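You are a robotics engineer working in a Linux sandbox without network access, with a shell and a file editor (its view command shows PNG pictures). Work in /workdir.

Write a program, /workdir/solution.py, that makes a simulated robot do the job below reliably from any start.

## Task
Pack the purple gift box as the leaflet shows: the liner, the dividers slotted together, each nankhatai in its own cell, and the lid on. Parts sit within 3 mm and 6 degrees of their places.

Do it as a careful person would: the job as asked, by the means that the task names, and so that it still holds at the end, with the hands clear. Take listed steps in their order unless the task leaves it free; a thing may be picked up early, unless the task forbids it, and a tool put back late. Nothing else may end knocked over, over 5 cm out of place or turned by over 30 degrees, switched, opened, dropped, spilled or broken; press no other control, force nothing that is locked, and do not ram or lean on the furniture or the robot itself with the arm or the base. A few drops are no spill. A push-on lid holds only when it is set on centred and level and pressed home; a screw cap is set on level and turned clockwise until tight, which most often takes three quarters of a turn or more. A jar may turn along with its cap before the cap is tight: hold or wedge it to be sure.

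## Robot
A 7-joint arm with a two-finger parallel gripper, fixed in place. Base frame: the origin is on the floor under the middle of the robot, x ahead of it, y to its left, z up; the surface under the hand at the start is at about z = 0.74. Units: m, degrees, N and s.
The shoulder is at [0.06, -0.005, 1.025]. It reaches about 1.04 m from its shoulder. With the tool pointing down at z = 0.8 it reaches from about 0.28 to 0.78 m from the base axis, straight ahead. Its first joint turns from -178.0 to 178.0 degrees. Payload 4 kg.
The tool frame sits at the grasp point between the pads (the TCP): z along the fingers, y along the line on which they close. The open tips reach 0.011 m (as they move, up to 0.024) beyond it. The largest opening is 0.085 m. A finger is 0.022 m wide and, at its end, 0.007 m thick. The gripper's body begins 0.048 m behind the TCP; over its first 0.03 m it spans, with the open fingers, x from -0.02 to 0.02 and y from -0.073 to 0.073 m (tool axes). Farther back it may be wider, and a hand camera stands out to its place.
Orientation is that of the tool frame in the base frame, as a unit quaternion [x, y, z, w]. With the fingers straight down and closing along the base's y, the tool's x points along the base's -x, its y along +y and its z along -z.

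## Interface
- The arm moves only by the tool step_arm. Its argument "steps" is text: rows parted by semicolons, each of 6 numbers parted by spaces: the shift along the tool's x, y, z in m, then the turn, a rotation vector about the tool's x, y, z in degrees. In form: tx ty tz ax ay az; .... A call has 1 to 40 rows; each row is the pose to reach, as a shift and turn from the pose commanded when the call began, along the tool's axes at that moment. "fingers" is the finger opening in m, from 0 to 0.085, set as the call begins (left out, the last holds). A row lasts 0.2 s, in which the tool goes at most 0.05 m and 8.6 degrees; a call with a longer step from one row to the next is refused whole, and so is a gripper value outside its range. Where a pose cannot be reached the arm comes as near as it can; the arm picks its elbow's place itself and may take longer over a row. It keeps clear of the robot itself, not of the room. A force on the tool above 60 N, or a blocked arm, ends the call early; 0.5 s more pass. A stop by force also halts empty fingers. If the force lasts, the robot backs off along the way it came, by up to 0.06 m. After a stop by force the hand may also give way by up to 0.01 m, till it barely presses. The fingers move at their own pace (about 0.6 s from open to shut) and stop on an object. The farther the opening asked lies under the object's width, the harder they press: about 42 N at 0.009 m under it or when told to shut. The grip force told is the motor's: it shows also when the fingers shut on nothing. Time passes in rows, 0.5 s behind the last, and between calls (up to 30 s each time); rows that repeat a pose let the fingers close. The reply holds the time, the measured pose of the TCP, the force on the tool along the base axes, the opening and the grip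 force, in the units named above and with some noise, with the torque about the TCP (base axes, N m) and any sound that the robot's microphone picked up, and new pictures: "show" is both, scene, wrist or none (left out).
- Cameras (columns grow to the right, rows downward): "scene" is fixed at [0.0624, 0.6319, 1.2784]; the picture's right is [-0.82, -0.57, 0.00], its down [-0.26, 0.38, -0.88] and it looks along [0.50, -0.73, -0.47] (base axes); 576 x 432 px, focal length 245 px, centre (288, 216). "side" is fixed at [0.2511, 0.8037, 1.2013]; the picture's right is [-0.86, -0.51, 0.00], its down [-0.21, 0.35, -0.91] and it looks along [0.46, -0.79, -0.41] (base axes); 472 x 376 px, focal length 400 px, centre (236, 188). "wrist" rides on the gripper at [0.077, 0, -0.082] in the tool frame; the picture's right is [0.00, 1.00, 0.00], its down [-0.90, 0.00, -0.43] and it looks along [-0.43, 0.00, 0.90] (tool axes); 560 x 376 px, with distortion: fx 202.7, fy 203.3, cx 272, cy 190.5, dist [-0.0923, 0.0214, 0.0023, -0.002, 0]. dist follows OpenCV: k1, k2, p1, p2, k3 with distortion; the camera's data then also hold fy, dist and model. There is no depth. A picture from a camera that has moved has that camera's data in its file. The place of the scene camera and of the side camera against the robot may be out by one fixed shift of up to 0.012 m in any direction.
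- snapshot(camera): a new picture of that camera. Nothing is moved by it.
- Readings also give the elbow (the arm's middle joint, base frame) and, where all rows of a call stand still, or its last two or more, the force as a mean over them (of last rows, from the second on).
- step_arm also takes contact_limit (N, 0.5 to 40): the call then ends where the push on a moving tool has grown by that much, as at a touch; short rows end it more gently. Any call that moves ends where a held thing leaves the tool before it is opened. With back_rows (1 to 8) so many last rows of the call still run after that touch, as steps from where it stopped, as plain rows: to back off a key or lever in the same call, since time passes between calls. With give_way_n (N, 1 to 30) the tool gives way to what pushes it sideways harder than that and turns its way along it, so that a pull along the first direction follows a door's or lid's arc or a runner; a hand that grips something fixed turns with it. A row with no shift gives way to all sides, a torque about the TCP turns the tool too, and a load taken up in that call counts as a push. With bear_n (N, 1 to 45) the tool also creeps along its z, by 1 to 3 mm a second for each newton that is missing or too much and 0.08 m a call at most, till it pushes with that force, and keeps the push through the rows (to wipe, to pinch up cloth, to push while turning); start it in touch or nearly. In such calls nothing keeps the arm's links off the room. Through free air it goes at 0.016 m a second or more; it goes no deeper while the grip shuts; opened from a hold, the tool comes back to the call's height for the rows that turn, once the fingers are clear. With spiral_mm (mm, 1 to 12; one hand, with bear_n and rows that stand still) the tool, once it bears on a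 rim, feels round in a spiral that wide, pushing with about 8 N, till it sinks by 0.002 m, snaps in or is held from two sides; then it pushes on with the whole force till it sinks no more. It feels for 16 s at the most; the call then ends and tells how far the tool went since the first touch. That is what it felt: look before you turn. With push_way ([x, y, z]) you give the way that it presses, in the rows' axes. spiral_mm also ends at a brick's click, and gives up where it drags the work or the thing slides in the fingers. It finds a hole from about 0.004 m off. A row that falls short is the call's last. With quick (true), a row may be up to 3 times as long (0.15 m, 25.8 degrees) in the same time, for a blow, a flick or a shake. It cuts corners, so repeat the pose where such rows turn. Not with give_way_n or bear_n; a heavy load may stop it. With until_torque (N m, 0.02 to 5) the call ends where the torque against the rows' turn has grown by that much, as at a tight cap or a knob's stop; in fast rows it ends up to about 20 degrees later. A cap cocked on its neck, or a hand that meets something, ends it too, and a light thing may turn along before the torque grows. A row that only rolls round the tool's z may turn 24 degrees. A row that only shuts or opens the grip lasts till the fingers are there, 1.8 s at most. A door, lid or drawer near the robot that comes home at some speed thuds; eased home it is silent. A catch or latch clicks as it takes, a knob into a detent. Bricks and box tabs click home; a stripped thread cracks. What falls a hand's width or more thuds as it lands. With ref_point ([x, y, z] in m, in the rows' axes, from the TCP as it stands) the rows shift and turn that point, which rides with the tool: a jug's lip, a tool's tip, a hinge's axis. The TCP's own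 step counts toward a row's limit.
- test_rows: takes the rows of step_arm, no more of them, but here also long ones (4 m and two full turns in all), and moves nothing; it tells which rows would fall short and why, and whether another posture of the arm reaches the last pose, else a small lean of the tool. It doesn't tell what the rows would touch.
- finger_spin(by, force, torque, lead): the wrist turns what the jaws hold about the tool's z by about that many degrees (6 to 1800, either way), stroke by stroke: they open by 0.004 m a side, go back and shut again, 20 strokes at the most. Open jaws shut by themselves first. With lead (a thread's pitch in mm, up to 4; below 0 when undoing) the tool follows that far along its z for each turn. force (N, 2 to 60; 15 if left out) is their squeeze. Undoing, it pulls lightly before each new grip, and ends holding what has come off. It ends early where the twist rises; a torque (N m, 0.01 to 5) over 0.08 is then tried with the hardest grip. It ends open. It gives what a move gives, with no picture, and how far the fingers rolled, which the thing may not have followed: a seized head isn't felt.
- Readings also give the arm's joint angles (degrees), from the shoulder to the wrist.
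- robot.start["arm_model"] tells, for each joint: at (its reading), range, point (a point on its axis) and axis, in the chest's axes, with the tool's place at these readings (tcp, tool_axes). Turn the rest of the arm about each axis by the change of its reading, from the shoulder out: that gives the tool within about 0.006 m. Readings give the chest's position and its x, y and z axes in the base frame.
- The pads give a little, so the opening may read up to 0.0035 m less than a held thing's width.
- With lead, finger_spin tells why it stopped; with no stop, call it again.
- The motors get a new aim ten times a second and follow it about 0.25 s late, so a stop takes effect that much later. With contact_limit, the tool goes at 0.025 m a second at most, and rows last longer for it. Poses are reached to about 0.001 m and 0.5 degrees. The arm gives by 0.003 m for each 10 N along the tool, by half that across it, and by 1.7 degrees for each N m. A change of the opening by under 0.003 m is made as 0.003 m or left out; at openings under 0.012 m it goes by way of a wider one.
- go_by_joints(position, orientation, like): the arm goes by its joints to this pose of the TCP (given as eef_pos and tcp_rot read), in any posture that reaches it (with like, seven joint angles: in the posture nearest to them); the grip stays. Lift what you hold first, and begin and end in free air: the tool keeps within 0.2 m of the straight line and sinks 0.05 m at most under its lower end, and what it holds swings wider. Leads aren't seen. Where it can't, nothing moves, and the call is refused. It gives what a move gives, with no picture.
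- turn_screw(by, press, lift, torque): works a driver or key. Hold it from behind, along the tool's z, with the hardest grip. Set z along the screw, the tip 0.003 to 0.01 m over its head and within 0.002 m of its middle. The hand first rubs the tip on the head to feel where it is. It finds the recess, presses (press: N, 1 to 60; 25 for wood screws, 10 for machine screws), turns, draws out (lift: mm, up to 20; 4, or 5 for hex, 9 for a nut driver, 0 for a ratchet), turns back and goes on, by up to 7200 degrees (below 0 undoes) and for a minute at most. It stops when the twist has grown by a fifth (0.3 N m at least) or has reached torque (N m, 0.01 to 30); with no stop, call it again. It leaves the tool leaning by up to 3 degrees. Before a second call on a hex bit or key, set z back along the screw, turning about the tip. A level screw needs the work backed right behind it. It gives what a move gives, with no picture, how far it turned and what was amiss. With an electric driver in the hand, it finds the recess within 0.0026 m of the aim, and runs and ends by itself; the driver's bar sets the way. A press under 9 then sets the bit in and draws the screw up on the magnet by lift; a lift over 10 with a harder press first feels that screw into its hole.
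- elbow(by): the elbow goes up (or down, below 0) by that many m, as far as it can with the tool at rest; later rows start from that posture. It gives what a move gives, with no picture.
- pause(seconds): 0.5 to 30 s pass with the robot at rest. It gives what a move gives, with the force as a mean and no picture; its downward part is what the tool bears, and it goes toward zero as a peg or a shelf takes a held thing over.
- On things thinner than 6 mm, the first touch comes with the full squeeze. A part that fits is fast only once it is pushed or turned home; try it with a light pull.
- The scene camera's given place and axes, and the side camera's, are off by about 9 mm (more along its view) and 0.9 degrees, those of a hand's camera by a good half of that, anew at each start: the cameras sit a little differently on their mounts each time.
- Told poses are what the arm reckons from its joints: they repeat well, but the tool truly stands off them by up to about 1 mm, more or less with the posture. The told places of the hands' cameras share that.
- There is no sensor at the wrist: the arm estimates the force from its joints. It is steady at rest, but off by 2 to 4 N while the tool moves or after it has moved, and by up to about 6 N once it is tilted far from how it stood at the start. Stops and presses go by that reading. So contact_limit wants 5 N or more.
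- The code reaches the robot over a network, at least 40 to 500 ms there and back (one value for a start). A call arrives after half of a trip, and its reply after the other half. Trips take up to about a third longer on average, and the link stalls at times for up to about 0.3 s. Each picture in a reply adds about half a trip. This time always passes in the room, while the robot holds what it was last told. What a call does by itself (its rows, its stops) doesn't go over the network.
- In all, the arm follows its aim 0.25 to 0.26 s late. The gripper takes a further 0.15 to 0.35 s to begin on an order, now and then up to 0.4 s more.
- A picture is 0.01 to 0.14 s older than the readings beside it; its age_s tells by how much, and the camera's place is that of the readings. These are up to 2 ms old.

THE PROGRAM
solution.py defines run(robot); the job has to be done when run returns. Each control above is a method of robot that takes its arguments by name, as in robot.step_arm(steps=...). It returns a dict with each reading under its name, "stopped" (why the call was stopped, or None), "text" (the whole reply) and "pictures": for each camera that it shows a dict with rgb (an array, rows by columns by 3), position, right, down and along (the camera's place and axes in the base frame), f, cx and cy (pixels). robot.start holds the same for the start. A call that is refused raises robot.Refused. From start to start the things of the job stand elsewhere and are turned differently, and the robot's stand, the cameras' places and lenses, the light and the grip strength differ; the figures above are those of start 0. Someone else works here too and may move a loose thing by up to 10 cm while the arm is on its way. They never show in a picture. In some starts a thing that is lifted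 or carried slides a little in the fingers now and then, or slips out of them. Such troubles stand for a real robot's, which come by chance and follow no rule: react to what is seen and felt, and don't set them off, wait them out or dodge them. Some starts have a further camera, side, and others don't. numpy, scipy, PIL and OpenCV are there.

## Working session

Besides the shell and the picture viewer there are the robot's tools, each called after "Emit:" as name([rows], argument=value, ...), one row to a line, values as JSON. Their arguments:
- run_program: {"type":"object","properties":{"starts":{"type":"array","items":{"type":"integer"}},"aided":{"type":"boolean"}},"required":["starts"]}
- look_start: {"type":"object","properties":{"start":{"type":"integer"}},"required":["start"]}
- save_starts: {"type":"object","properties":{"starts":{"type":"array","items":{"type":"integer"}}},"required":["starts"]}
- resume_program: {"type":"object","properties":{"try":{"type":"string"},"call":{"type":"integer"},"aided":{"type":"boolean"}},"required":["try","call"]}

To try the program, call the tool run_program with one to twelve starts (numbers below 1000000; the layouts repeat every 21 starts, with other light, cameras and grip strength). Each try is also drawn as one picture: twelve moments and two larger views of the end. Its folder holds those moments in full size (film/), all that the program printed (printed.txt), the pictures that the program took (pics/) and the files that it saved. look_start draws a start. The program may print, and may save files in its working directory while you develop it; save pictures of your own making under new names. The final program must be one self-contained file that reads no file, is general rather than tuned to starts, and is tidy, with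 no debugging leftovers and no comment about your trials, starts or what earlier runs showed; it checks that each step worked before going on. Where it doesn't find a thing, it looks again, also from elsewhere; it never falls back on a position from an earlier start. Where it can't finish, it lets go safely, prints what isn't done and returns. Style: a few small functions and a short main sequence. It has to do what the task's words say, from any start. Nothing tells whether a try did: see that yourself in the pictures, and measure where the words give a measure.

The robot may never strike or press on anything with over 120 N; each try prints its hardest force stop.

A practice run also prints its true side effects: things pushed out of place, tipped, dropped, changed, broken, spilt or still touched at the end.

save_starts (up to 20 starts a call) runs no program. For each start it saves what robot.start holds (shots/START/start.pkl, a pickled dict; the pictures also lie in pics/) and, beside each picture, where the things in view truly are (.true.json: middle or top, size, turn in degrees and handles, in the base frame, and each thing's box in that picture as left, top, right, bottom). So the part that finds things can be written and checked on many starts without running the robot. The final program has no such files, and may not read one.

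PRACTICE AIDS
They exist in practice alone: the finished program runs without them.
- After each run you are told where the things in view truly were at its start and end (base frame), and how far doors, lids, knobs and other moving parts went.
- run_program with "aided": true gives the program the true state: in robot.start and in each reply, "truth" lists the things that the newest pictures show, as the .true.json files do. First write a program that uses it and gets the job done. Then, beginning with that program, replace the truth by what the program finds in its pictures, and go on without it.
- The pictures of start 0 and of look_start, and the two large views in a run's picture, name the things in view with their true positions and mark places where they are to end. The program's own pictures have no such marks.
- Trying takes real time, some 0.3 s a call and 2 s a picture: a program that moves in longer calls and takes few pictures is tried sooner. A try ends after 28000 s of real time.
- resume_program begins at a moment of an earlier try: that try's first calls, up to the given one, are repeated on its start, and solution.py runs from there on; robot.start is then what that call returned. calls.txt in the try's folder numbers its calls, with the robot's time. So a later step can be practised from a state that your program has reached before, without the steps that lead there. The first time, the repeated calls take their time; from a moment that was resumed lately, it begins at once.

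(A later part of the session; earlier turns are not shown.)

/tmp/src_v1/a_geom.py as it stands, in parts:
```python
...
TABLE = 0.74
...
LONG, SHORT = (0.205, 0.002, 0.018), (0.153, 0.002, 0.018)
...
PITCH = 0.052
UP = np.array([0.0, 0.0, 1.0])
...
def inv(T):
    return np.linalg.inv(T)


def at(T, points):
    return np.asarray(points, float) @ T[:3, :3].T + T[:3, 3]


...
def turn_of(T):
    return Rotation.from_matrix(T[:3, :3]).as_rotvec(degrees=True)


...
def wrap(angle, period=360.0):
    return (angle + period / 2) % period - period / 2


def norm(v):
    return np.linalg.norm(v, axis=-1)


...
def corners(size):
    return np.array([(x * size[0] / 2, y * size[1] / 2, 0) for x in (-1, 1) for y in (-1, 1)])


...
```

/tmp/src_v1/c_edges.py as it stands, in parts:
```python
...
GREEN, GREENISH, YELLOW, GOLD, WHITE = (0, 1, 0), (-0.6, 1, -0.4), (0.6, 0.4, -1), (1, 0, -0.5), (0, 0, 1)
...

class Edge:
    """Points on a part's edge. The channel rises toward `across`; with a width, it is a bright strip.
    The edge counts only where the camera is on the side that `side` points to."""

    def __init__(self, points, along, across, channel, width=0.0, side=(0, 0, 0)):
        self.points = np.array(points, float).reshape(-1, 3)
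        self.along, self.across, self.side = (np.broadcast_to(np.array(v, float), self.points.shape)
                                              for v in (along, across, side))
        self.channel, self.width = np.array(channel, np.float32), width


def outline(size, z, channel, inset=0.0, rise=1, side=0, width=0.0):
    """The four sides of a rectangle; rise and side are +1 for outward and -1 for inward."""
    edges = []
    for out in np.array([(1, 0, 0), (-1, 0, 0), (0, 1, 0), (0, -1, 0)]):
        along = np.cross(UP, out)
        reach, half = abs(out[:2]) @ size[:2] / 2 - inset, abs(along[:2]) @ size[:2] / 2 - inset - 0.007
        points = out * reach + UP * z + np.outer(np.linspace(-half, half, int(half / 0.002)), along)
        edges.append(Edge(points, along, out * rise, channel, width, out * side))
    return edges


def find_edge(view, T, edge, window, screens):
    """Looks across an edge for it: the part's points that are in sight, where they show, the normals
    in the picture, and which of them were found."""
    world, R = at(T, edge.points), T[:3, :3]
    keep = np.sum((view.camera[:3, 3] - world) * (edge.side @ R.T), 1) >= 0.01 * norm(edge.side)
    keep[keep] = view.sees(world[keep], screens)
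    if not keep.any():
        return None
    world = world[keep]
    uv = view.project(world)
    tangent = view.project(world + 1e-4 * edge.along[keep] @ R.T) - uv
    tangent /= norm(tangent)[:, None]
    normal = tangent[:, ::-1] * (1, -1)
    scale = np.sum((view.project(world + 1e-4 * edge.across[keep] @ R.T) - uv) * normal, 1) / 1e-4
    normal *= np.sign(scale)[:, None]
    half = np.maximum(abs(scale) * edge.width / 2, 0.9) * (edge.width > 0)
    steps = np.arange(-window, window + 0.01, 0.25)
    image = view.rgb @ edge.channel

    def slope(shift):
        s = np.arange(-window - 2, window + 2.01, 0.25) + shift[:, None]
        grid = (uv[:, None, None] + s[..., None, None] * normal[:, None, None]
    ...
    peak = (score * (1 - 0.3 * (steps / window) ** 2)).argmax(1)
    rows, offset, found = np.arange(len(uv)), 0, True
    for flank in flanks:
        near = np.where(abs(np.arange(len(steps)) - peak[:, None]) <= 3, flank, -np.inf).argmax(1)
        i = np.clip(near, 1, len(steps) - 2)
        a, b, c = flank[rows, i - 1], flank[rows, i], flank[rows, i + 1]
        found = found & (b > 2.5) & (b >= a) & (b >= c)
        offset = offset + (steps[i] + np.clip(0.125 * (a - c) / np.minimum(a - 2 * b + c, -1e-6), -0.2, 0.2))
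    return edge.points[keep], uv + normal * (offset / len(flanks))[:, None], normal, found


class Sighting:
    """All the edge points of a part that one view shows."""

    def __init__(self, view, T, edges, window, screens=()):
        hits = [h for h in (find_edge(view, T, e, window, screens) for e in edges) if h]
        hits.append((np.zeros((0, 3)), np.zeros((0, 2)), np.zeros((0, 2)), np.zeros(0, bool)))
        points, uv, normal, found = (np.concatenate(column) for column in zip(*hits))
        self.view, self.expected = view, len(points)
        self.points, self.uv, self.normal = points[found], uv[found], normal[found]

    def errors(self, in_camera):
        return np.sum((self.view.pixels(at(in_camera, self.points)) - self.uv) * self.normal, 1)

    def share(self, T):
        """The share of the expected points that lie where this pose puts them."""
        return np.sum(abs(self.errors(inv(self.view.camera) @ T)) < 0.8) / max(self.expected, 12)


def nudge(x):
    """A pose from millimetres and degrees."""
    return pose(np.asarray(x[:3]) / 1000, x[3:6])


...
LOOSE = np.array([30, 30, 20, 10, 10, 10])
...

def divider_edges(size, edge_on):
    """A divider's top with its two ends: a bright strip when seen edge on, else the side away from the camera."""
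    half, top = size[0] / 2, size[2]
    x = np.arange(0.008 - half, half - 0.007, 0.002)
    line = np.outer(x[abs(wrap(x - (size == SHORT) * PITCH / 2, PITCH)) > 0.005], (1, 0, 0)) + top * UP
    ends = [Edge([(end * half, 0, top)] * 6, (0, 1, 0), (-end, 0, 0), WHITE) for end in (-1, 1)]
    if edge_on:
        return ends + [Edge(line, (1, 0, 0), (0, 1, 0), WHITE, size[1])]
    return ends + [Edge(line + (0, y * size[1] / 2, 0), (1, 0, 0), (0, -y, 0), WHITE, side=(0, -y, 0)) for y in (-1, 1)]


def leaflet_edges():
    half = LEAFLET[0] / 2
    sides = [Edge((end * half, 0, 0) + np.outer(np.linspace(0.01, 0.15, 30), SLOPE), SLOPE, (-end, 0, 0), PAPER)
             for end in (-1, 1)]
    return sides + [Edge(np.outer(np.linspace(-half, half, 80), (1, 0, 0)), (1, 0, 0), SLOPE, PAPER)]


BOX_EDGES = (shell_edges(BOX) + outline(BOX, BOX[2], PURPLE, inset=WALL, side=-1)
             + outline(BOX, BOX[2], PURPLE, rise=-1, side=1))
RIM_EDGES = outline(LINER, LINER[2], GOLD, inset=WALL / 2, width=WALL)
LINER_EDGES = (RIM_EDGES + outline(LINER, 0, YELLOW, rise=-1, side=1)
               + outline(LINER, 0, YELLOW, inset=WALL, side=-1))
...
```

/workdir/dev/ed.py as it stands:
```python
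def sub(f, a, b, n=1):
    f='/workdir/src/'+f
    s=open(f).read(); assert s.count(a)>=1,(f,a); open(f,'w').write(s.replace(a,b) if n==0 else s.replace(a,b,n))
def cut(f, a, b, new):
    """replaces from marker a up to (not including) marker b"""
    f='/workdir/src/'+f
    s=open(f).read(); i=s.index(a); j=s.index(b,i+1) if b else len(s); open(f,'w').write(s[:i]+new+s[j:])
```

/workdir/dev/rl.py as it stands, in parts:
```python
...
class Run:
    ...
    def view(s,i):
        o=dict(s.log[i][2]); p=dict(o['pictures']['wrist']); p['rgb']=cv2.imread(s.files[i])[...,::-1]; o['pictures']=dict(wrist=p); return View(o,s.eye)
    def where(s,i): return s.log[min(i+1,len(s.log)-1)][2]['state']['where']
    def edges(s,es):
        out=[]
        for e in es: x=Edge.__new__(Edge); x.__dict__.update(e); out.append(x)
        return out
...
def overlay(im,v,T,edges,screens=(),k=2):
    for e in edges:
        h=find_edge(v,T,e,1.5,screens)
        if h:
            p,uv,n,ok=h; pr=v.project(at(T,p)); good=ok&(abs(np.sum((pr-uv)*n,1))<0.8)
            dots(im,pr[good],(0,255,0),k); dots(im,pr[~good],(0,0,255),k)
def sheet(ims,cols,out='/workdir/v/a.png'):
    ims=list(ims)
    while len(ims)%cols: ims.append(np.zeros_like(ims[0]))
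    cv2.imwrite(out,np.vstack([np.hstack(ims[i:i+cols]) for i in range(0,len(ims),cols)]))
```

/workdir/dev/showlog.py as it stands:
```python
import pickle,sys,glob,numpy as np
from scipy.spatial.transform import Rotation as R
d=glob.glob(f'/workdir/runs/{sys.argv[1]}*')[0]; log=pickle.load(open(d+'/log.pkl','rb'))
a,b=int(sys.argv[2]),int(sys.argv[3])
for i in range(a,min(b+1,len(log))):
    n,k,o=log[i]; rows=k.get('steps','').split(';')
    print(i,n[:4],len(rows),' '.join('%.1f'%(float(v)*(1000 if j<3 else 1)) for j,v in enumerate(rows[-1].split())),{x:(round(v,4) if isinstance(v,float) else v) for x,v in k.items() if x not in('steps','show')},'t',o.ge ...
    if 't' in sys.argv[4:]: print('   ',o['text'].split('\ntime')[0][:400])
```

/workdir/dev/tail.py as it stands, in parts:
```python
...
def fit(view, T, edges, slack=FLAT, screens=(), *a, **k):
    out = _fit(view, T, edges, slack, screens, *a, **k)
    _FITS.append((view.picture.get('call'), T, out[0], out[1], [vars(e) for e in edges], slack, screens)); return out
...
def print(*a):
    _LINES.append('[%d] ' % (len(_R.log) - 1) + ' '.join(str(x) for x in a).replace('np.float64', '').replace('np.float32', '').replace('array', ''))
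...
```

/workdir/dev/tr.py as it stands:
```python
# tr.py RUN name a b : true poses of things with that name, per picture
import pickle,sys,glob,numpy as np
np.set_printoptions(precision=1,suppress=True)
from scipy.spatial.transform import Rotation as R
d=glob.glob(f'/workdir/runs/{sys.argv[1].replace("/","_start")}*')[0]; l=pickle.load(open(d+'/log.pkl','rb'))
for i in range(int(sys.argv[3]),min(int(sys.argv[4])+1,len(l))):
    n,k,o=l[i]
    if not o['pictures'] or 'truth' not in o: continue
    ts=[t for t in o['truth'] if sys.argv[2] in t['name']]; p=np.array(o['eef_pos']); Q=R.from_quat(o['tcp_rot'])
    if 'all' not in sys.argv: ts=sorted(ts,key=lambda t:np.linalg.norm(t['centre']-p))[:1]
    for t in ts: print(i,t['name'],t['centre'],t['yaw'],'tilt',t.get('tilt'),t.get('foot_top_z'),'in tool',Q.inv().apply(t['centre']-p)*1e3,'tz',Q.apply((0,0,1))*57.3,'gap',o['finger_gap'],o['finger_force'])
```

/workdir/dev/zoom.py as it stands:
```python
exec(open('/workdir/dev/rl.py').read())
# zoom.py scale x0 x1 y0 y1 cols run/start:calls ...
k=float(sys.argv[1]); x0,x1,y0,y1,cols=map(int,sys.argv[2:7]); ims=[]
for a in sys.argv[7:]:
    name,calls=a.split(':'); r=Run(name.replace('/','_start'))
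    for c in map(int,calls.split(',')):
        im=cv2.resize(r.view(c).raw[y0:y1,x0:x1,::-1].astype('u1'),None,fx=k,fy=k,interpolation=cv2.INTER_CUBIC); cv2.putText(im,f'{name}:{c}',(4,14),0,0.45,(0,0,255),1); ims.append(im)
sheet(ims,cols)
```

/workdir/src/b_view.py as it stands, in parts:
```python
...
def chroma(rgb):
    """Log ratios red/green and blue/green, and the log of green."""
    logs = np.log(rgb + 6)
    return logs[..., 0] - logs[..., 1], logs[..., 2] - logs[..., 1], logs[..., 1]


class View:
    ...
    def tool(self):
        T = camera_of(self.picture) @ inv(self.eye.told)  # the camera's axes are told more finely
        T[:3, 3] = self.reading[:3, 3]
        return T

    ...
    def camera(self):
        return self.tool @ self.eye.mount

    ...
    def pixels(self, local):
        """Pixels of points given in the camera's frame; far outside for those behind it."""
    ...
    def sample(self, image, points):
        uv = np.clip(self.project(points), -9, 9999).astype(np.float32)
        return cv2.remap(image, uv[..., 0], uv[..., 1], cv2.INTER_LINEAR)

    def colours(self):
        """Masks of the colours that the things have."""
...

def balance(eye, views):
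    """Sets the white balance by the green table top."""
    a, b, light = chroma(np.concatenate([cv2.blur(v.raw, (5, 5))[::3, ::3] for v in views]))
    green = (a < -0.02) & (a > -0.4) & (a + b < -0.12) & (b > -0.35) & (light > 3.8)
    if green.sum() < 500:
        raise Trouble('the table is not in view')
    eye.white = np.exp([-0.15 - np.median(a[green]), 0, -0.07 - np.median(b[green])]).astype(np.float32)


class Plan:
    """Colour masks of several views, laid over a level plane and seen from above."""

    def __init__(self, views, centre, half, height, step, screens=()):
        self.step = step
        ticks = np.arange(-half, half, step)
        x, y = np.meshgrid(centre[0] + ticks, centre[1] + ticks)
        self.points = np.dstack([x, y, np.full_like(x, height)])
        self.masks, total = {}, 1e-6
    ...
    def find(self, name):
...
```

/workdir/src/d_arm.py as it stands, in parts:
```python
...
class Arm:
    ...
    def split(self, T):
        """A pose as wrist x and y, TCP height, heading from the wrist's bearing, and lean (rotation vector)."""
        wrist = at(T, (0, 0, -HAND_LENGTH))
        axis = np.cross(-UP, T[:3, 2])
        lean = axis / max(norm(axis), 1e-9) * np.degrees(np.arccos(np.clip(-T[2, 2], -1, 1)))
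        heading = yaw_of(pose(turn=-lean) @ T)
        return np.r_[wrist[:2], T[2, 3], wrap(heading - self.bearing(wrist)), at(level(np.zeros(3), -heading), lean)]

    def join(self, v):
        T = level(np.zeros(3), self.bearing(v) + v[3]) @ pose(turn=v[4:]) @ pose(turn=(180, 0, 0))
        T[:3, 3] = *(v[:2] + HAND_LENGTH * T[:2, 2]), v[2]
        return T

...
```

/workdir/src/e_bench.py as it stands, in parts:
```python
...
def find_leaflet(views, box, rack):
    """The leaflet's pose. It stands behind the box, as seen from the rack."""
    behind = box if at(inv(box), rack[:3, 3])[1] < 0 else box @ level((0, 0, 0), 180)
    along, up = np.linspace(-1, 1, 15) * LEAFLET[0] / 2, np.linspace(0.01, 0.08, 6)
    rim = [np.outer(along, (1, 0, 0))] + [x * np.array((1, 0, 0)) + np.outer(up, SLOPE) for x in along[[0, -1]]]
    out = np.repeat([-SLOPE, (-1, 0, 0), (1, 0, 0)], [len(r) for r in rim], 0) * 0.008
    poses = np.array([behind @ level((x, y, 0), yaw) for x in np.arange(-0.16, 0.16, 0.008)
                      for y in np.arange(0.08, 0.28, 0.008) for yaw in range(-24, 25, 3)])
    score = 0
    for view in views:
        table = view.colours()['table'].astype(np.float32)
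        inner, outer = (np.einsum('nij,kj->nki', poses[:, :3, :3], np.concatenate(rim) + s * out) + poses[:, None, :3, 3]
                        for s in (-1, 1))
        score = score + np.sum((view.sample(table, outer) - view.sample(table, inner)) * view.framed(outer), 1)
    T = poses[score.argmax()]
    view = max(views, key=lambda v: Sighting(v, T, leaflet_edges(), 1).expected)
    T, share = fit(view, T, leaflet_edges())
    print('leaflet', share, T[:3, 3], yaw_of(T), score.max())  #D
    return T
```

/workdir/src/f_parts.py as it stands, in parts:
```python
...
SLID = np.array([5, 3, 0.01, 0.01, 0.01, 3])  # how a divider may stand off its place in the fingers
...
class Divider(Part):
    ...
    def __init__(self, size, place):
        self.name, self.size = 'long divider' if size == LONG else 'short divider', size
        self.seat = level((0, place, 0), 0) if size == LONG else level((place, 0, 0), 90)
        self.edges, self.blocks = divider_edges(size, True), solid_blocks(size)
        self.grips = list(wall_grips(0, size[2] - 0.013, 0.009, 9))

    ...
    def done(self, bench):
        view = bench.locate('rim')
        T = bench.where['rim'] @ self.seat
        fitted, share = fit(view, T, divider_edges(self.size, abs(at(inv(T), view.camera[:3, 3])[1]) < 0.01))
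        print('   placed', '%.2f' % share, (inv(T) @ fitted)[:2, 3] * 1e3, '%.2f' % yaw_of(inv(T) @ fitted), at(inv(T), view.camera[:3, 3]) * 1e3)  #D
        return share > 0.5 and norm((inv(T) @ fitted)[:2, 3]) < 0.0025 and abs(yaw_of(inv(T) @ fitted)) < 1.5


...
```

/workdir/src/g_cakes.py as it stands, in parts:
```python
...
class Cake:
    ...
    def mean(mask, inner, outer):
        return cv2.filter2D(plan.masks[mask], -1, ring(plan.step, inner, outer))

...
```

```bash
cd /workdir && sed -n '/^\[4[7-9]\]/,/^\[66\]/p' runs/020_start90/notes.txt | cut -c1-140 | head -14; python3 dev/tr.py 020/90 long 48 62 | cut -c1-140; python3 dev/showlog.py 020_start90 50 54 | cut -c1-160; sed -n 8,12p runs/011_start42/notes.txt >/dev/null; python3 dev/tr.py 011/42 long 25 48 | cut -c1-140; grep '^\[\(26\|31\|42\|47\)\]' runs/011_start42/notes.txt | cut -c1-120; OMP_NUM_THREADS=1 python3 dev/zoom.py 3 230 330 40 376 5 020/88:103,89 020/92:67 020/90:54 020/93:65
```

```text
[47]    track rim 1.00 [ 0.653  0.173 -0.   ] -0.43
[47]    true? 1.00 [ 0.022 -0.016 -0.116] [-0.018  0.023 -0.01 ]
[47] == long divider
[48]    find rack 0.85
[48]    divider 0.9462929 (([ 0.528, -0.03 ,  0.745]), (90.99999999999999))
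[48]    grip 33.4 [((0.474), ([-92.,  -0.,  -9.,   0.])), ((0.66), ([90., -0., -9.,  0.]))]
[49]    take long divider 1.00 [-1.887  0.123  0.   ] [ 0.528 -0.031  0.745] 91.03937965056852
[52]    gap 0.0021 26.8
[54]    held 1.00 [ 0.458  0.074 -0.   ] [-0.    -0.    -0.011]
[54]    track rim 1.00 [ 0.199 -0.446  0.   ] -0.06
[57]    settle 1 [[0.24, 0.07], [0.24, 0.07], [0.19, 0.08], [0.19, 0.08]]
[58]    held 1.00 [-0.004 -0.011  0.   ] [ 0.     0.    -0.001]
[59]   down [0.0, -0.3, 0.0] [[0.72, 0.07, 0.34], [0.72, 0.02, 0.45]]
[62]    track rim 1.00 [-0.097  0.494  0.   ] 0.11
48 long divider [0.528, -0.032, 0.755] -89.0 tilt 0 [0.746, 0.764] in tool [ 51.5  -6.6 120.3] tz [ 13.   -0.9 -55.8] gap 0.0851 0.1
49 long divider [0.528, -0.032, 0.755] -89.0 tilt 0 [0.746, 0.764] in tool [-3.4  0.3 56. ] tz [  0.3  -9.  -56.6] gap 0.0157 0.1
54 long divider [0.714, -0.069, 0.789] 79.0 tilt 0 [0.78, 0.798] in tool [-2.2 -0.3 20.7] tz [  1.8   8.4 -56.7] gap 0.0021 27.3
58 long divider [0.715, -0.069, 0.78] 80.0 tilt 0 [0.771, 0.789] in tool [-2.   0.  20.8] tz [  1.7   8.4 -56.6] gap 0.0021 27.1
62 long divider [0.715, -0.069, 0.753] 80.0 tilt 0 [0.744, 0.762] in tool [ 32.1   3.8 136.3] tz [ 19.3  -1.7 -53.9] gap 0.0851 0.1
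50 step 2 -1.1 0.2 19.1 -0.0 -0.0 0.0 {} t 124.2 [0.5275, -0.0287, 0.7913] F [-0.2, 0.5, 0.0] gap 0.0157 0.1  
51 step 2 -2.6 -0.1 15.7 -0.0 -0.0 0.0 {'contact_limit': 8} t 125.9 [0.5277, -0.0285, 0.7755] F [1.9, 0.3, -0.7] gap 0.0157 0.1  
52 step 5 0.0 0.0 0.0 0.0 0.0 -0.0 {'fingers': 0.0} t 128.5 [0.5278, -0.0286, 0.7757] F [1.3, 1.1, -0.6] gap 0.0021 26.8  
53 step 4 4.7 0.0 -29.6 -0.0 0.0 -0.0 {} t 130.2 [0.5281, -0.0287, 0.8058] F [0.0, 0.4, 0.5] gap 0.0021 27.2  
54 step 26 45.3 -185.6 2.8 25.7 0.3 -166.8 {} t 136.4 [0.714, -0.0699, 0.8098] F [0.0, 0.6, -0.7] gap 0.0021 27.3  
25 long divider [0.582, -0.007, 0.755] -90.0 tilt 0 [0.746, 0.764] in tool [ 35.9  -5.  124.5] tz [ 19.5  -0.3 -53.9] gap 0.0851 0.0
26 long divider [0.582, -0.007, 0.755] -90.0 tilt 0 [0.746, 0.764] in tool [-1.1  0.2 55. ] tz [ -0.1   0.1 -57.3] gap 0.0155 0.0
31 long divider [0.754, 0.001, 0.789] 95.0 tilt 1 [0.779, 0.799] in tool [ 0.1  0.7 19.9] tz [  0.   -0.2 -57.3] gap 0.002 37.8
37 long divider [0.754, 0.001, 0.753] 95.0 tilt 0 [0.744, 0.763] in tool [ 0.6  0.4 20.2] tz [ -0.    0.3 -57.3] gap 0.002 38.1
40 long divider [0.608, -0.007, 0.755] -90.0 tilt 0 [0.746, 0.764] in tool [-96.2   6.4  59.5] tz [ 19.6   0.  -53.8] gap 0.0851 0.1
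41 long divider [0.608, -0.007, 0.755] -90.0 tilt 0 [0.746, 0.764] in tool [ 67.4   3.3 136.2] tz [ 19.7   0.  -53.8] gap 0.0851 0.0
42 long divider [0.608, -0.007, 0.755] -90.0 tilt 0 [0.746, 0.764] in tool [-2.   0.2 55. ] tz [ -0.   -0.2 -57.3] gap 0.0165 0.1
47 long divider [0.702, -0.003, 0.79] 95.0 tilt 0 [0.781, 0.799] in tool [ 1.2  0.7 19.4] tz [  0.1   0.4 -57.3] gap 0.002 38.1
[26]    take long divider 1.00 [0.736 0.039 0.   ] [ 0.582 -0.006  0.746] 89.66341017717203
[31]    held 1.00 [0.084 0.56  0.   ] [-0.    -0.     0.013]
[31]    track rim 1.00 [ 0.191 -0.03  -0.   ] -0.10
[42]    take long divider 1.00 [-1.558  0.225  0.   ] [ 0.608 -0.006  0.746] 89.73703700722768
[47]    held 1.00 [ 0.001 -0.209  0.   ] [0.   0.   0.09]
[47]    track rim 1.00 [ 0.258 -0.352  0.   ] -0.05
```

View /workdir/v/a.png

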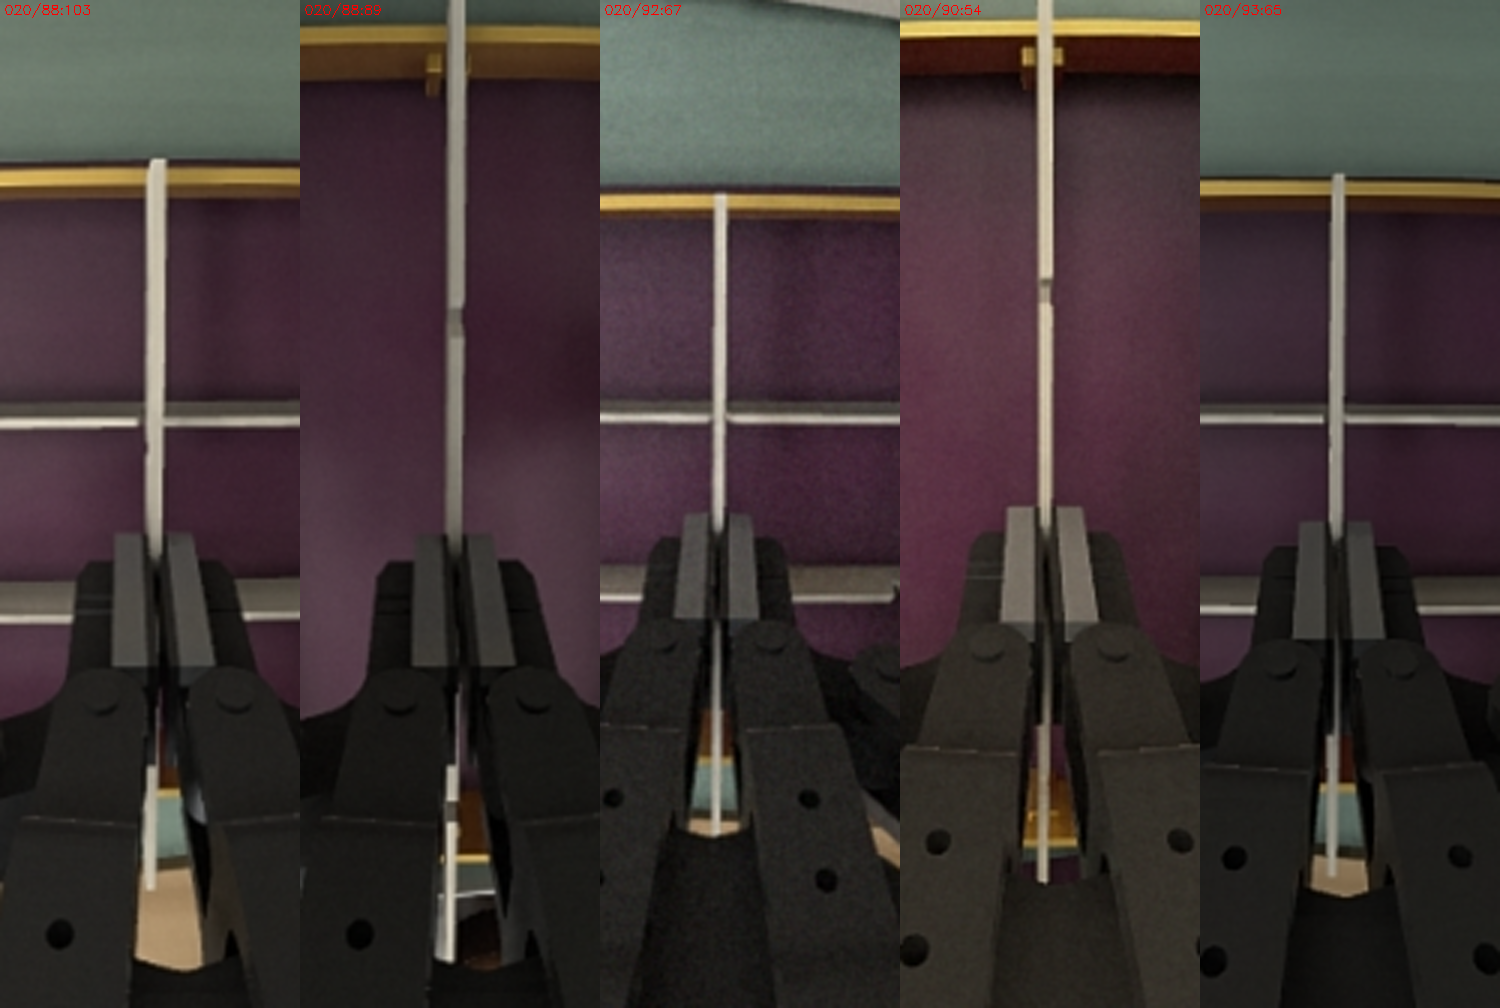

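```bash
cd /workdir && cat > dev/t13.py <<'EOF'
exec(open('/workdir/dev/rl.py').read())
SL=np.array([30,30,20,1e-3,1e-3,10])
for name in ['020_start84','020_start86','020_start87','020_start88','020_start89','020_start90','020_start91','020_start92','020_start93','019_start63','019_start77']:
    r=Run(name); fs=[f for f in r.fits if len(f[4])==len(LINER_EDGES) and f[5][2]==20 and r.log[f[0]][2]['finger_gap']<0.005]
    H=inv(r.view(fs[0][0]).tool)@fs[0][1]
    for f in fs[:2]:
        v=r.view(f[0]); T0=v.tool@H; out=[]
        for edges,sl in ((RIM_EDGES,SL),(LINER_EDGES,SL),(RIM_EDGES,LOOSE)):
            T,sh=fit(v,T0,edges,sl,windows=(14,7,4,2,1.5)); D=inv(T0)@T
            out.append('%.2f '%sh+' '.join('%5.2f'%x for x in [*D[:3,3]*1e3,*turn_of(D)[[2] if sl is SL else [0,1,2]]]))
        print(name[-2:],f[0],' | '.join(out))
EOF
OMP_NUM_THREADS=1 python3 dev/t13.py
```

```text
84 17 0.98  0.38  0.22 -0.28  0.08 | 0.78  0.48  0.15  0.20  0.05 | 0.98  0.69  0.18  0.65  0.81  0.36 -0.14
84 24 1.00  0.36  0.16 -0.24  0.06 | 0.93  0.39  0.18 -0.18  0.08 | 1.00  0.62  0.17  0.55  0.69  0.12 -0.11
86 17 1.00 -0.01  0.44 -0.10 -0.05 | 0.78  0.10  0.41  0.53 -0.07 | 1.00  0.10  0.50  0.34  0.37  0.28 -0.13
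86 27 1.00 -0.01  0.42 -0.01 -0.05 | 0.92  0.01  0.44  0.08 -0.03 | 1.00  0.10  0.49  0.41  0.35  0.11 -0.13
87 17 1.00 -0.39  2.17 -1.16 -0.13 | 0.77 -0.28  2.11 -0.39 -0.20 | 1.00 -0.10  2.34 -0.12  0.75  0.47 -0.31
87 25 0.72  1.50  2.25  0.10 -0.14 | 0.91 -0.45  2.19 -8.00 -0.08 | 0.63  1.48  2.53 -0.16  0.93 -0.12 -0.27
88 17 0.91  0.09  0.85 -0.18  0.11 | 0.75  0.19  0.83  0.24  0.13 | 0.92  0.19  0.83  0.01  0.17  0.11  0.07
88 24 0.92  0.05  0.82 -0.26  0.09 | 0.87  0.12  0.84  0.02  0.12 | 0.96  0.19  0.84  0.04  0.24  0.13  0.05
89 17 0.98  0.60 -0.44  0.27  0.16 | 0.80  0.74 -0.47  0.92  0.13 | 1.00  0.70 -0.40  0.58  0.25  0.12  0.09
89 22 0.98  0.58 -0.45  0.23  0.14 | 0.92  0.62 -0.47  0.43  0.13 | 0.98  0.65 -0.42  0.48  0.20  0.06  0.09
90 17 1.00 -0.08  0.40 -0.14 -0.06 | 0.92  0.01  0.38  0.17 -0.06 | 1.00  0.05  0.41  0.17  0.27  0.07 -0.13
90 21 1.00 -0.08  0.41 -0.15 -0.05 | 0.92 -0.05  0.40  0.01 -0.04 | 1.00  0.01  0.44  0.21  0.32 -0.18 -0.13
91 17 0.98 -0.06  0.30 -0.10 -0.07 | 0.74  0.21  0.35  0.92 -0.05 | 1.00 -0.12  0.23 -0.38 -0.27  0.32 -0.02
91 20 0.90 -0.02  0.32  0.06 -0.08 | 0.84  0.01  0.33  0.16 -0.04 | 0.97 -0.09  0.26 -0.22 -0.23  0.22 -0.03
92 17 0.97 -0.26  0.19 -0.42 -0.09 | 0.89 -0.21  0.19 -0.11 -0.09 | 0.99 -0.15  0.29  0.07  0.36 -0.02 -0.16
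92 22 1.00 -0.27  0.17 -0.38 -0.11 | 0.92 -0.25  0.19 -0.30 -0.09 | 1.00 -0.19  0.25 -0.06  0.24 -0.07 -0.14
93 17 0.96 -0.17 -0.21  0.18  0.03 | 0.93 -0.10 -0.25  0.30  0.10 | 0.96 -0.07 -0.22  0.08  0.11  0.03  0.08
93 24 1.00 -0.13 -0.17  0.14 -0.00 | 0.97 -0.07 -0.15  0.17  0.00 | 1.00 -0.06 -0.19  0.09  0.07  0.04  0.04
63 17 0.98 -0.11  0.27 -0.62  0.06 | 0.81  0.01  0.23 -0.12  0.03 | 0.98  0.09  0.30 -0.26  0.23  0.37 -0.00
63 21 1.00 -0.07  0.28 -0.46  0.04 | 0.91 -0.01  0.27 -0.19  0.04 | 1.00  0.13  0.34  0.02  0.38  0.09 -0.05
77 17 1.00  0.22  0.25 -0.35  0.33 | 0.94  0.38  0.20  0.06  0.27 | 0.99  0.05  0.24 -0.34  0.11 -0.21  0.27
77 20 1.00  0.35  0.30 -0.20  0.37 | 0.97  0.38  0.23  0.03  0.29 | 1.00  0.52  0.31 -0.03  0.13  0.08  0.30
```

```bash
cd /workdir && cat > dev/t14.py <<'EOF'
exec(open('/workdir/dev/rl.py').read())
def far_edges(size,eye_y):
    e=divider_edges(size,True); y=-np.sign(eye_y)
    return e[:2]+[Edge(e[2].points+(0,y*size[1]/2,0),(1,0,0),(0,-y,0),WHITE)]
for name in ['020_start88','020_start90','020_start92','020_start93','019_start63','019_start77','011_start42','011_start45','011_start51','011_start56']:
    r=Run(name); fs=[f for f in r.fits if len(f[4])==3 and f[5][2]==0.01 and r.log[f[0]][2]['finger_gap']<0.005]
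    for f in fs[0:9:4]:
        v=r.view(f[0]); T0=f[1]; size=LONG if abs(f[4][0]['points'][0,0])>0.1 else SHORT; ey=at(inv(T0),v.camera[:3,3])[1]; out=[]
        for edges in (divider_edges(size,True),far_edges(size,ey)):
            T,sh=fit(v,T0,edges,SLID); D=inv(T0)@T
            out.append('%.2f '%sh+' '.join('%5.2f'%x for x in [*D[:2,3]*1e3,turn_of(D)[2],*at(D,corners(size))[[0,2],1]*1e3+1]))
        print(name[-2:],f[0],'eye %.1f'%(ey*1e3),' | '.join(out))
EOF
OMP_NUM_THREADS=1 python3 dev/t14.py
```

```text
88 75 eye -3.9 0.93  0.13  0.37 -0.29  0.88 -0.15 | 1.00  0.14  0.62 -0.29  1.14  0.11
88 103 eye -4.2 0.30  0.00  0.76  0.08  0.65  0.87 | 1.00 -0.01  1.06 -0.27  1.42  0.71
88 164 eye -3.5 0.30 -0.02  0.74 -0.07  0.84  0.64 | 1.00 -0.04  1.12 -0.33  1.56  0.69
90 54 eye -2.2 1.00  0.46  0.07 -0.01  0.09  0.05 | 1.00  0.47  0.23 -0.04  0.30  0.15
90 85 eye -1.8 1.00  0.27 -0.30 -0.09 -0.18 -0.42 | 1.00  0.27 -0.08 -0.08  0.02 -0.18
90 114 eye -1.2 1.00  0.36  0.28 -0.23  0.58 -0.03 | 1.00  0.36  0.40 -0.31  0.81 -0.01
92 38 eye 1.8 1.00  0.14  0.33 -0.21  0.71 -0.04 | 1.00  0.14  0.24 -0.18  0.56 -0.09
92 67 eye 1.6 1.00  0.15  0.43 -0.18  0.67  0.20 | 1.00  0.15  0.34 -0.14  0.52  0.15
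92 106 eye 1.7 1.00 -0.56 -0.07 -0.33  0.37 -0.51 | 1.00 -0.55 -0.14 -0.14  0.05 -0.34
93 35 eye -1.7 1.00 -0.01  0.48  0.07  0.34  0.61 | 1.00 -0.01  0.72  0.19  0.39  1.06
93 65 eye -1.9 1.00  0.24  0.22 -0.03  0.26  0.17 | 1.00  0.24  0.59  0.11  0.45  0.74
93 97 eye -2.1 1.00 -0.11  0.27 -0.46  0.88 -0.34 | 1.00 -0.10  0.49 -0.50  1.15 -0.17
63 32 eye 0.3 1.00 -0.07  0.16  0.20 -0.19  0.51 | 1.00 -0.07 -0.06  0.32 -0.64  0.52
63 63 eye 0.4 1.00 -0.04 -0.18 -0.10 -0.04 -0.31 | 1.00 -0.04 -0.36 -0.06 -0.28 -0.43
63 93 eye -0.6 1.00  0.06 -0.80 -0.14 -0.61 -1.00 | 1.00  0.07 -0.68 -0.13 -0.50 -0.86
77 31 eye 3.7 1.00 -0.07  0.34  0.33 -0.26  0.93 | 1.00 -0.08  0.23  0.40 -0.50  0.95
77 61 eye 4.3 1.00  0.39  0.75 -0.10  0.89  0.61 | 1.00  0.39  0.75 -0.05  0.82  0.68
77 99 eye 4.4 1.00  0.05  0.64 -0.16  0.86  0.42 | 1.00  0.05  0.60 -0.12  0.76  0.45
42 31 eye 0.6 1.00  0.08  0.56  0.01  0.54  0.58 | 1.00  0.09  0.51 -0.02  0.55  0.48
42 60 eye 0.1 1.00 -0.47  0.16  0.03  0.13  0.20 | 1.00 -0.47  0.03  0.00  0.02  0.03
42 86 eye 0.4 1.00  0.02 -0.33 -0.28  0.05 -0.71 | 1.00  0.02 -0.45 -0.26 -0.10 -0.80
45 31 eye -3.1 1.00 -0.15  0.39  0.07  0.28  0.51 | 1.00 -0.14  0.63  0.06  0.53  0.73
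45 60 eye -3.6 0.93  0.03 -0.08  0.01 -0.08 -0.07 | 1.00  0.05  0.13 -0.11  0.28 -0.01
45 94 eye -3.0 0.97  0.18  0.02 -0.07  0.12 -0.07 | 1.00  0.19  0.22 -0.21  0.49 -0.06
51 30 eye -0.5 1.00  0.19  0.63  0.38 -0.04  1.30 | 1.00  0.19  0.69  0.43 -0.08  1.46
51 59 eye -0.2 1.00  0.26  0.66 -0.27  1.03  0.30 | 1.00  0.26  0.77 -0.22  1.06  0.48
51 85 eye -0.7 1.00  0.22 -0.01 -0.08  0.10 -0.12 | 1.00  0.22  0.12  0.01  0.11  0.13
56 31 eye 0.8 1.00 -0.37  0.32 -0.08  0.47  0.17 | 1.00 -0.37  0.18 -0.11  0.38 -0.01
56 62 eye 0.5 1.00 -0.15 -0.03 -0.12  0.13 -0.19 | 1.00 -0.15 -0.23 -0.26  0.11 -0.58
56 89 eye 0.2 1.00 -1.46 -0.12 -0.32  0.31 -0.55 | 1.00 -1.46 -0.32 -0.45  0.28 -0.93
```

```bash
cd /workdir && python3 - <<'EOF'
exec(open('/workdir/dev/ed.py').read())
cut('c_edges.py','class Edge:','def outline','''class Edge:
    """Points on a part's edge. The channel rises toward `across`; with a width, it is a bright strip.
    The edge counts only where the camera is at least `slant` off it toward `side`."""

    def __init__(self, points, along, across, channel, width=0.0, side=(0, 0, 0), slant=0.01):
        self.points = np.array(points, float).reshape(-1, 3)
        self.along, self.across, self.side = (np.array(v, float) for v in (along, across, side))
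        self.channel, self.width, self.slant = np.array(channel, np.float32), width, slant * norm(self.side)


''')
sub('c_edges.py',"keep = np.sum((view.camera[:3, 3] - world) * (edge.side @ R.T), 1) >= 0.01 * norm(edge.side)","keep = (view.camera[:3, 3] - world) @ R @ edge.side >= edge.slant")
sub('c_edges.py',"1e-4 * edge.along[keep] @ R.T","1e-4 * R @ edge.along")
sub('c_edges.py',"1e-4 * edge.across[keep] @ R.T","1e-4 * R @ edge.across")
sub('c_edges.py','''in the picture, and which of them were found."""''','''in the picture, which of them were found, and whether they run along x."""''')
sub('c_edges.py',"    return edge.points[keep], uv + normal * (offset / len(flanks))[:, None], normal, found","    uv += normal * (offset / len(flanks))[:, None]\n    return edge.points[keep], uv, normal, found, np.full(len(uv), edge.along[0] != 0)")
cut('c_edges.py','class Sighting:','def nudge','''class Sighting:
    """All the edge points of a part that one view shows."""

    def __init__(self, view, T, edges, window, screens=()):
        hits = [h for h in (find_edge(view, T, e, window, screens) for e in edges) if h]
        hits.append((np.zeros((0, 3)), np.zeros((0, 2)), np.zeros((0, 2)), np.zeros(0, bool), np.zeros(0, bool)))
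        points, uv, normal, found, way = (np.concatenate(column) for column in zip(*hits))
        self.view, self.expected = view, np.bincount(way, minlength=2)
        self.points, self.uv, self.normal, self.way = points[found], uv[found], normal[found], way[found]

    def errors(self, in_camera):
        return np.sum((self.view.pixels(at(in_camera, self.points)) - self.uv) * self.normal, 1)

    def share(self, T):
        """The share of the expected points that lie where this pose puts them, in the worse of the two directions."""
        agree = abs(self.errors(inv(self.view.camera) @ T)) < 0.8
        return min(np.bincount(self.way[agree], minlength=2) / np.maximum(self.expected, 10))


''')
cut('c_edges.py','def divider_edges','def leaflet_edges','''def divider_edges(size):
    """The ends of a standing divider's top, and that edge of it which is away from the camera."""
    half, top = size[0] / 2, size[2]
    x = np.arange(0.008 - half, half - 0.007, 0.002)
    line = np.outer(x[abs(wrap(x - (size == SHORT) * PITCH / 2, PITCH)) > 0.005], (1, 0, 0)) + top * UP
    return ([Edge([(s * half, 0, top)] * 10, (0, 1, 0), (-s, 0, 0), WHITE) for s in (-1, 1)]
            + [Edge(line + (0, s * 0.0011, 0), (1, 0, 0), (0, -s, 0), WHITE, side=(0, -s, 0), slant=0) for s in (-1, 1)])


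''')
sub('e_bench.py',"leaflet_edges(), 1).expected)","leaflet_edges(), 1).expected.sum())")
s=open('/workdir/dev/rl.py').read()
s=s.replace("x.__dict__.update(e); out.append(x)","x.__dict__.update(e); out.append(x if 'slant' in e else Edge(x.points,x.along[0],x.across[0],x.channel,x.width,x.side[0]))").replace("p,uv,n,ok=h;","p,uv,n,ok,_=h;")
open('/workdir/dev/rl.py','w').write(s)
s=open('/workdir/src/f_parts.py').read()
s=s.replace("divider_edges(size, True)","divider_edges(size)").replace("divider_edges(self.size, abs(at(inv(T), view.camera[:3, 3])[1]) < 0.01)","self.edges")
open('/workdir/src/f_parts.py','w').write(s)
EOF
cat > dev/t15.py <<'EOF'
exec(open('/workdir/dev/rl.py').read())
import collections
R=collections.defaultdict(list)
for d in sorted(glob.glob('runs/019*')+glob.glob('runs/020*')+glob.glob('runs/011*')):
    r=Run(d[5:]); seen=collections.Counter()
    for call,T0,T,sh,es,slack,screens in r.fits:
        kind={len(BOX_EDGES):'box',len(LINER_EDGES):'liner/lid',4:'rim' if es[0]['width']>0.002 else 'line/div'}.get(len(es))
        if kind is None or slack[2]>1: continue
        kind+=' held' if screens else ''; seen[kind]+=1
        if seen[kind]>14 and sh>0.8: continue
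        v=r.view(call); s=Sighting(v,T,r.edges(es),1.5,screens); R[kind].append((round(s.share(T),2),round(sh,2),d[7:8]+'/'+d[-2:],call,s.expected.tolist()))
for k,v in R.items():
    print(k,len(v)); v.sort(); print('  ',*[f'{a}/{b} {n}:{c}{e};' for a,b,n,c,e in v if a<0.62 and b>0.3][:30])
EOF
OMP_NUM_THREADS=1 python3 dev/t15.py
```

```text
liner/lid 87
   0.0/0.52 9/77:266[97, 133]; 0.01/0.48 1/51:205[75, 120]; 0.01/0.52 1/51:206[137, 187]; 0.18/0.66 0/90:288[123, 187]; 0.45/0.82 1/56:213[77, 165]; 0.52/0.67 0/91:134[74, 122]; 0.55/0.68 0/91:53[74, 122];
box held 70
   0.44/0.56 0/89:72[71, 122]; 0.48/0.74 0/91:58[73, 114];
rim 163
   0.19/0.34 0/84:59[68, 81]; 0.2/0.34 0/84:66[68, 81]; 0.2/0.86 0/87:75[2, 49]; 0.23/0.36 0/84:52[68, 81]; 0.23/0.36 0/84:73[68, 81]; 0.23/0.36 0/84:80[68, 82]; 0.5/0.5 0/87:137[70, 96]; 0.5/0.5 0/87:137[70, 96]; 0.5/0.53 0/87:136[62, 96]; 0.5/0.53 0/87:136[62, 96]; 0.5/0.53 0/87:138[62, 96]; 0.5/0.53 0/87:138[62, 96];
rim held 131
   0.1/0.83 1/45:162[70, 6]; 0.4/0.75 1/56:129[4, 5]; 0.44/0.71 1/45:81[50, 48]; 0.46/0.66 0/87:121[34, 59]; 0.49/0.71 1/45:173[39, 59]; 0.5/0.55 1/45:206[70, 7]; 0.5/0.73 1/45:60[56, 48]; 0.5/0.83 9/77:142[5, 5]; 0.5/0.87 1/42:140[66, 5]; 0.5/0.99 0/90:183[66, 5]; 0.54/0.71 0/87:82[34, 61]; 0.54/0.71 0/87:100[34, 59]; 0.54/0.71 0/87:111[34, 59]; 0.54/0.71 1/45:31[34, 59]; 0.55/0.71 0/87:91[34, 60]; 0.57/0.72 1/45:107[53, 30]; 0.57/0.73 1/45:119[54, 30]; 0.58/0.79 1/56:75[48, 47]; 0.6/0.71 1/42:101[45, 20]; 0.6/0.78 1/42:184[66, 6];
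line/div 50
   0.0/0.57 0/90:289[42, 57]; 0.0/0.57 1/56:214[33, 44]; 0.5/0.93 0/90:62[12, 80]; 0.5/0.93 0/90:78[12, 80]; 0.5/0.93 0/92:46[12, 80]; 0.5/0.93 1/42:40[12, 80]; 0.5/0.93 1/42:53[12, 80]; 0.5/0.93 1/45:38[12, 80]; 0.5/0.93 1/45:53[12, 80]; 0.5/0.93 1/56:38[12, 80]; 0.6/1.0 0/92:60[6, 78]; 0.6/1.0 0/93:58[6, 79]; 0.6/1.0 1/51:52[6, 76];
```

```bash
cd /workdir && python3 - <<'EOF'
exec(open('/workdir/dev/ed.py').read())
cut('b_view.py','def balance','class Plan','''def balance(eye, views):
    """Sets the white balance by the table top, the greenest of the large things."""
    a, b, light = chroma(np.concatenate([cv2.blur(v.raw, (5, 5))[::3, ::3] for v in views]))
    a, b = a[light > 3.8], b[light > 3.8]
    green = abs(a + b / 2 - np.percentile(a + b / 2, 8)) < 0.05
    eye.white = np.exp([-0.15 - np.median(a[green]), 0, -0.07 - np.median(b[green])]).astype(np.float32)


''')
EOF
cat > dev/t16.py <<'EOF'
exec(open('/workdir/dev/rl.py').read())
for d in sorted(glob.glob('runs/019*')+glob.glob('runs/020*')+glob.glob('runs/011*')+glob.glob('runs/010*')):
    r=Run(d[5:]); old=r.eye.white.copy(); vs=[r.view(c) for c in sorted(r.files)[1:4]]; balance(r.eye,vs)
    plan=Plan(vs,(0.6,0.1),0.72,TABLE+0.012,0.004); print(d[5:],old,r.eye.white,'table %.2f'%np.mean([v.colours()['table'].mean() for v in vs]),end=' ')
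    import io,contextlib
    f=io.StringIO()
    with contextlib.redirect_stdout(f): [plan.find(n) for n in ('box','liner','lid','rack')]
    print(' '.join(f.getvalue().replace('find','').split()))
EOF
OMP_NUM_THREADS=1 python3 dev/t16.py
```

```text
010_start0 [0.987 1.    1.037] [0.988 1.    1.038] table 0.21 box 0.99 liner 0.49 lid 1.18 rack 0.82
010_start23 [0.924 1.    1.062] [0.924 1.    1.062] table 0.23 box 0.98 liner 0.66 lid 1.16 rack 0.87
010_start30 [1.005 1.    1.008] [1.006 1.    1.008] table 0.16 box 0.97 liner 0.73 lid 1.14 rack 0.81
011_start42 [0.955 1.    1.047] [0.956 1.    1.048] table 0.20 box 0.98 liner 0.47 lid 1.19 rack 0.80
011_start45 [0.986 1.    1.015] [0.987 1.    1.015] table 0.19 box 0.98 liner 0.59 lid 1.20 rack 0.81
011_start51 [0.964 1.    1.031] [0.964 1.    1.032] table 0.17 box 0.98 liner 0.73 lid 1.12 rack 0.77
011_start56 [1.014 1.    1.041] [1.016 1.    1.042] table 0.19 box 0.98 liner 0.67 lid 1.15 rack 0.85
019_start63 [0.937 1.    1.063] [0.937 1.    1.064] table 0.21 box 0.99 liner 0.48 lid 1.18 rack 0.85
019_start77 [0.982 1.    1.048] [0.984 1.    1.049] table 0.20 box 0.98 liner 0.67 lid 1.17 rack 0.81
020_start84 [0.928 1.    1.089] [0.928 1.    1.09 ] table 0.20 box 0.98 liner 0.46 lid 1.19 rack 0.82
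020_start85 [1. 1. 1.] [0.868 1.    1.084] table 0.20 box 0.94 liner 0.49 lid 1.15 rack 0.83
020_start86 [0.983 1.    1.054] [0.984 1.    1.055] table 0.22 box 0.98 liner 0.63 lid 1.19 rack 0.83
020_start87 [1.005 1.    1.011] [1.006 1.    1.012] table 0.19 box 0.99 liner 0.60 lid 1.18 rack 0.84
020_start88 [0.98  1.    1.041] [0.98  1.    1.042] table 0.21 box 0.99 liner 0.51 lid 1.20 rack 0.85
020_start89 [0.964 1.    1.018] [0.964 1.    1.018] table 0.20 box 0.98 liner 0.44 lid 1.18 rack 0.80
020_start90 [0.953 1.    1.1  ] [0.954 1.    1.101] table 0.20 box 0.99 liner 0.52 lid 1.20 rack 0.82
020_start91 [1.005 1.    1.06 ] [1.007 1.    1.061] table 0.21 box 0.97 liner 0.45 lid 1.19 rack 0.80
020_start92 [0.978 1.    1.016] [0.979 1.    1.016] table 0.19 box 0.98 liner 0.52 lid 1.20 rack 0.83
020_start93 [0.995 1.    1.027] [0.997 1.    1.028] table 0.16 box 0.98 liner 0.74 lid 1.14 rack 0.77
```

```bash
cd /workdir && cat > dev/t17.py <<'EOF'
exec(open('/workdir/dev/rl.py').read())
r=Run('020_start90'); c=109; cs=[c for c in sorted(r.files) if 100<c<116]; print(cs)
ims=[]
for c,z in ((48,0.016),(cs[1],0.016),(cs[1],0.006)):
    v=r.view(c); T=r.where(c)['rack']
    x,y=np.meshgrid(np.arange(-0.125,0.125,0.0005),np.arange(0.09,-0.09,-0.0005)); im=np.ascontiguousarray(np.clip(v.sample(v.rgb,at(T,np.dstack([x,y,0*x+z]))),0,255)[...,::-1].astype('u1'))
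    for k in range(-12,13): cv2.line(im,(250+k*20,0),(250+k*20,12 if k%5 else 24),(0,0,255))
    for k in range(-8,9): cv2.line(im,(0,180+k*20),(12 if k%5 else 24,180+k*20),(0,0,255))
    ims.append(im)
sheet(ims,3)
EOF
OMP_NUM_THREADS=1 python3 dev/t17.py
```

```text
[103, 107, 108, 109, 114]
```

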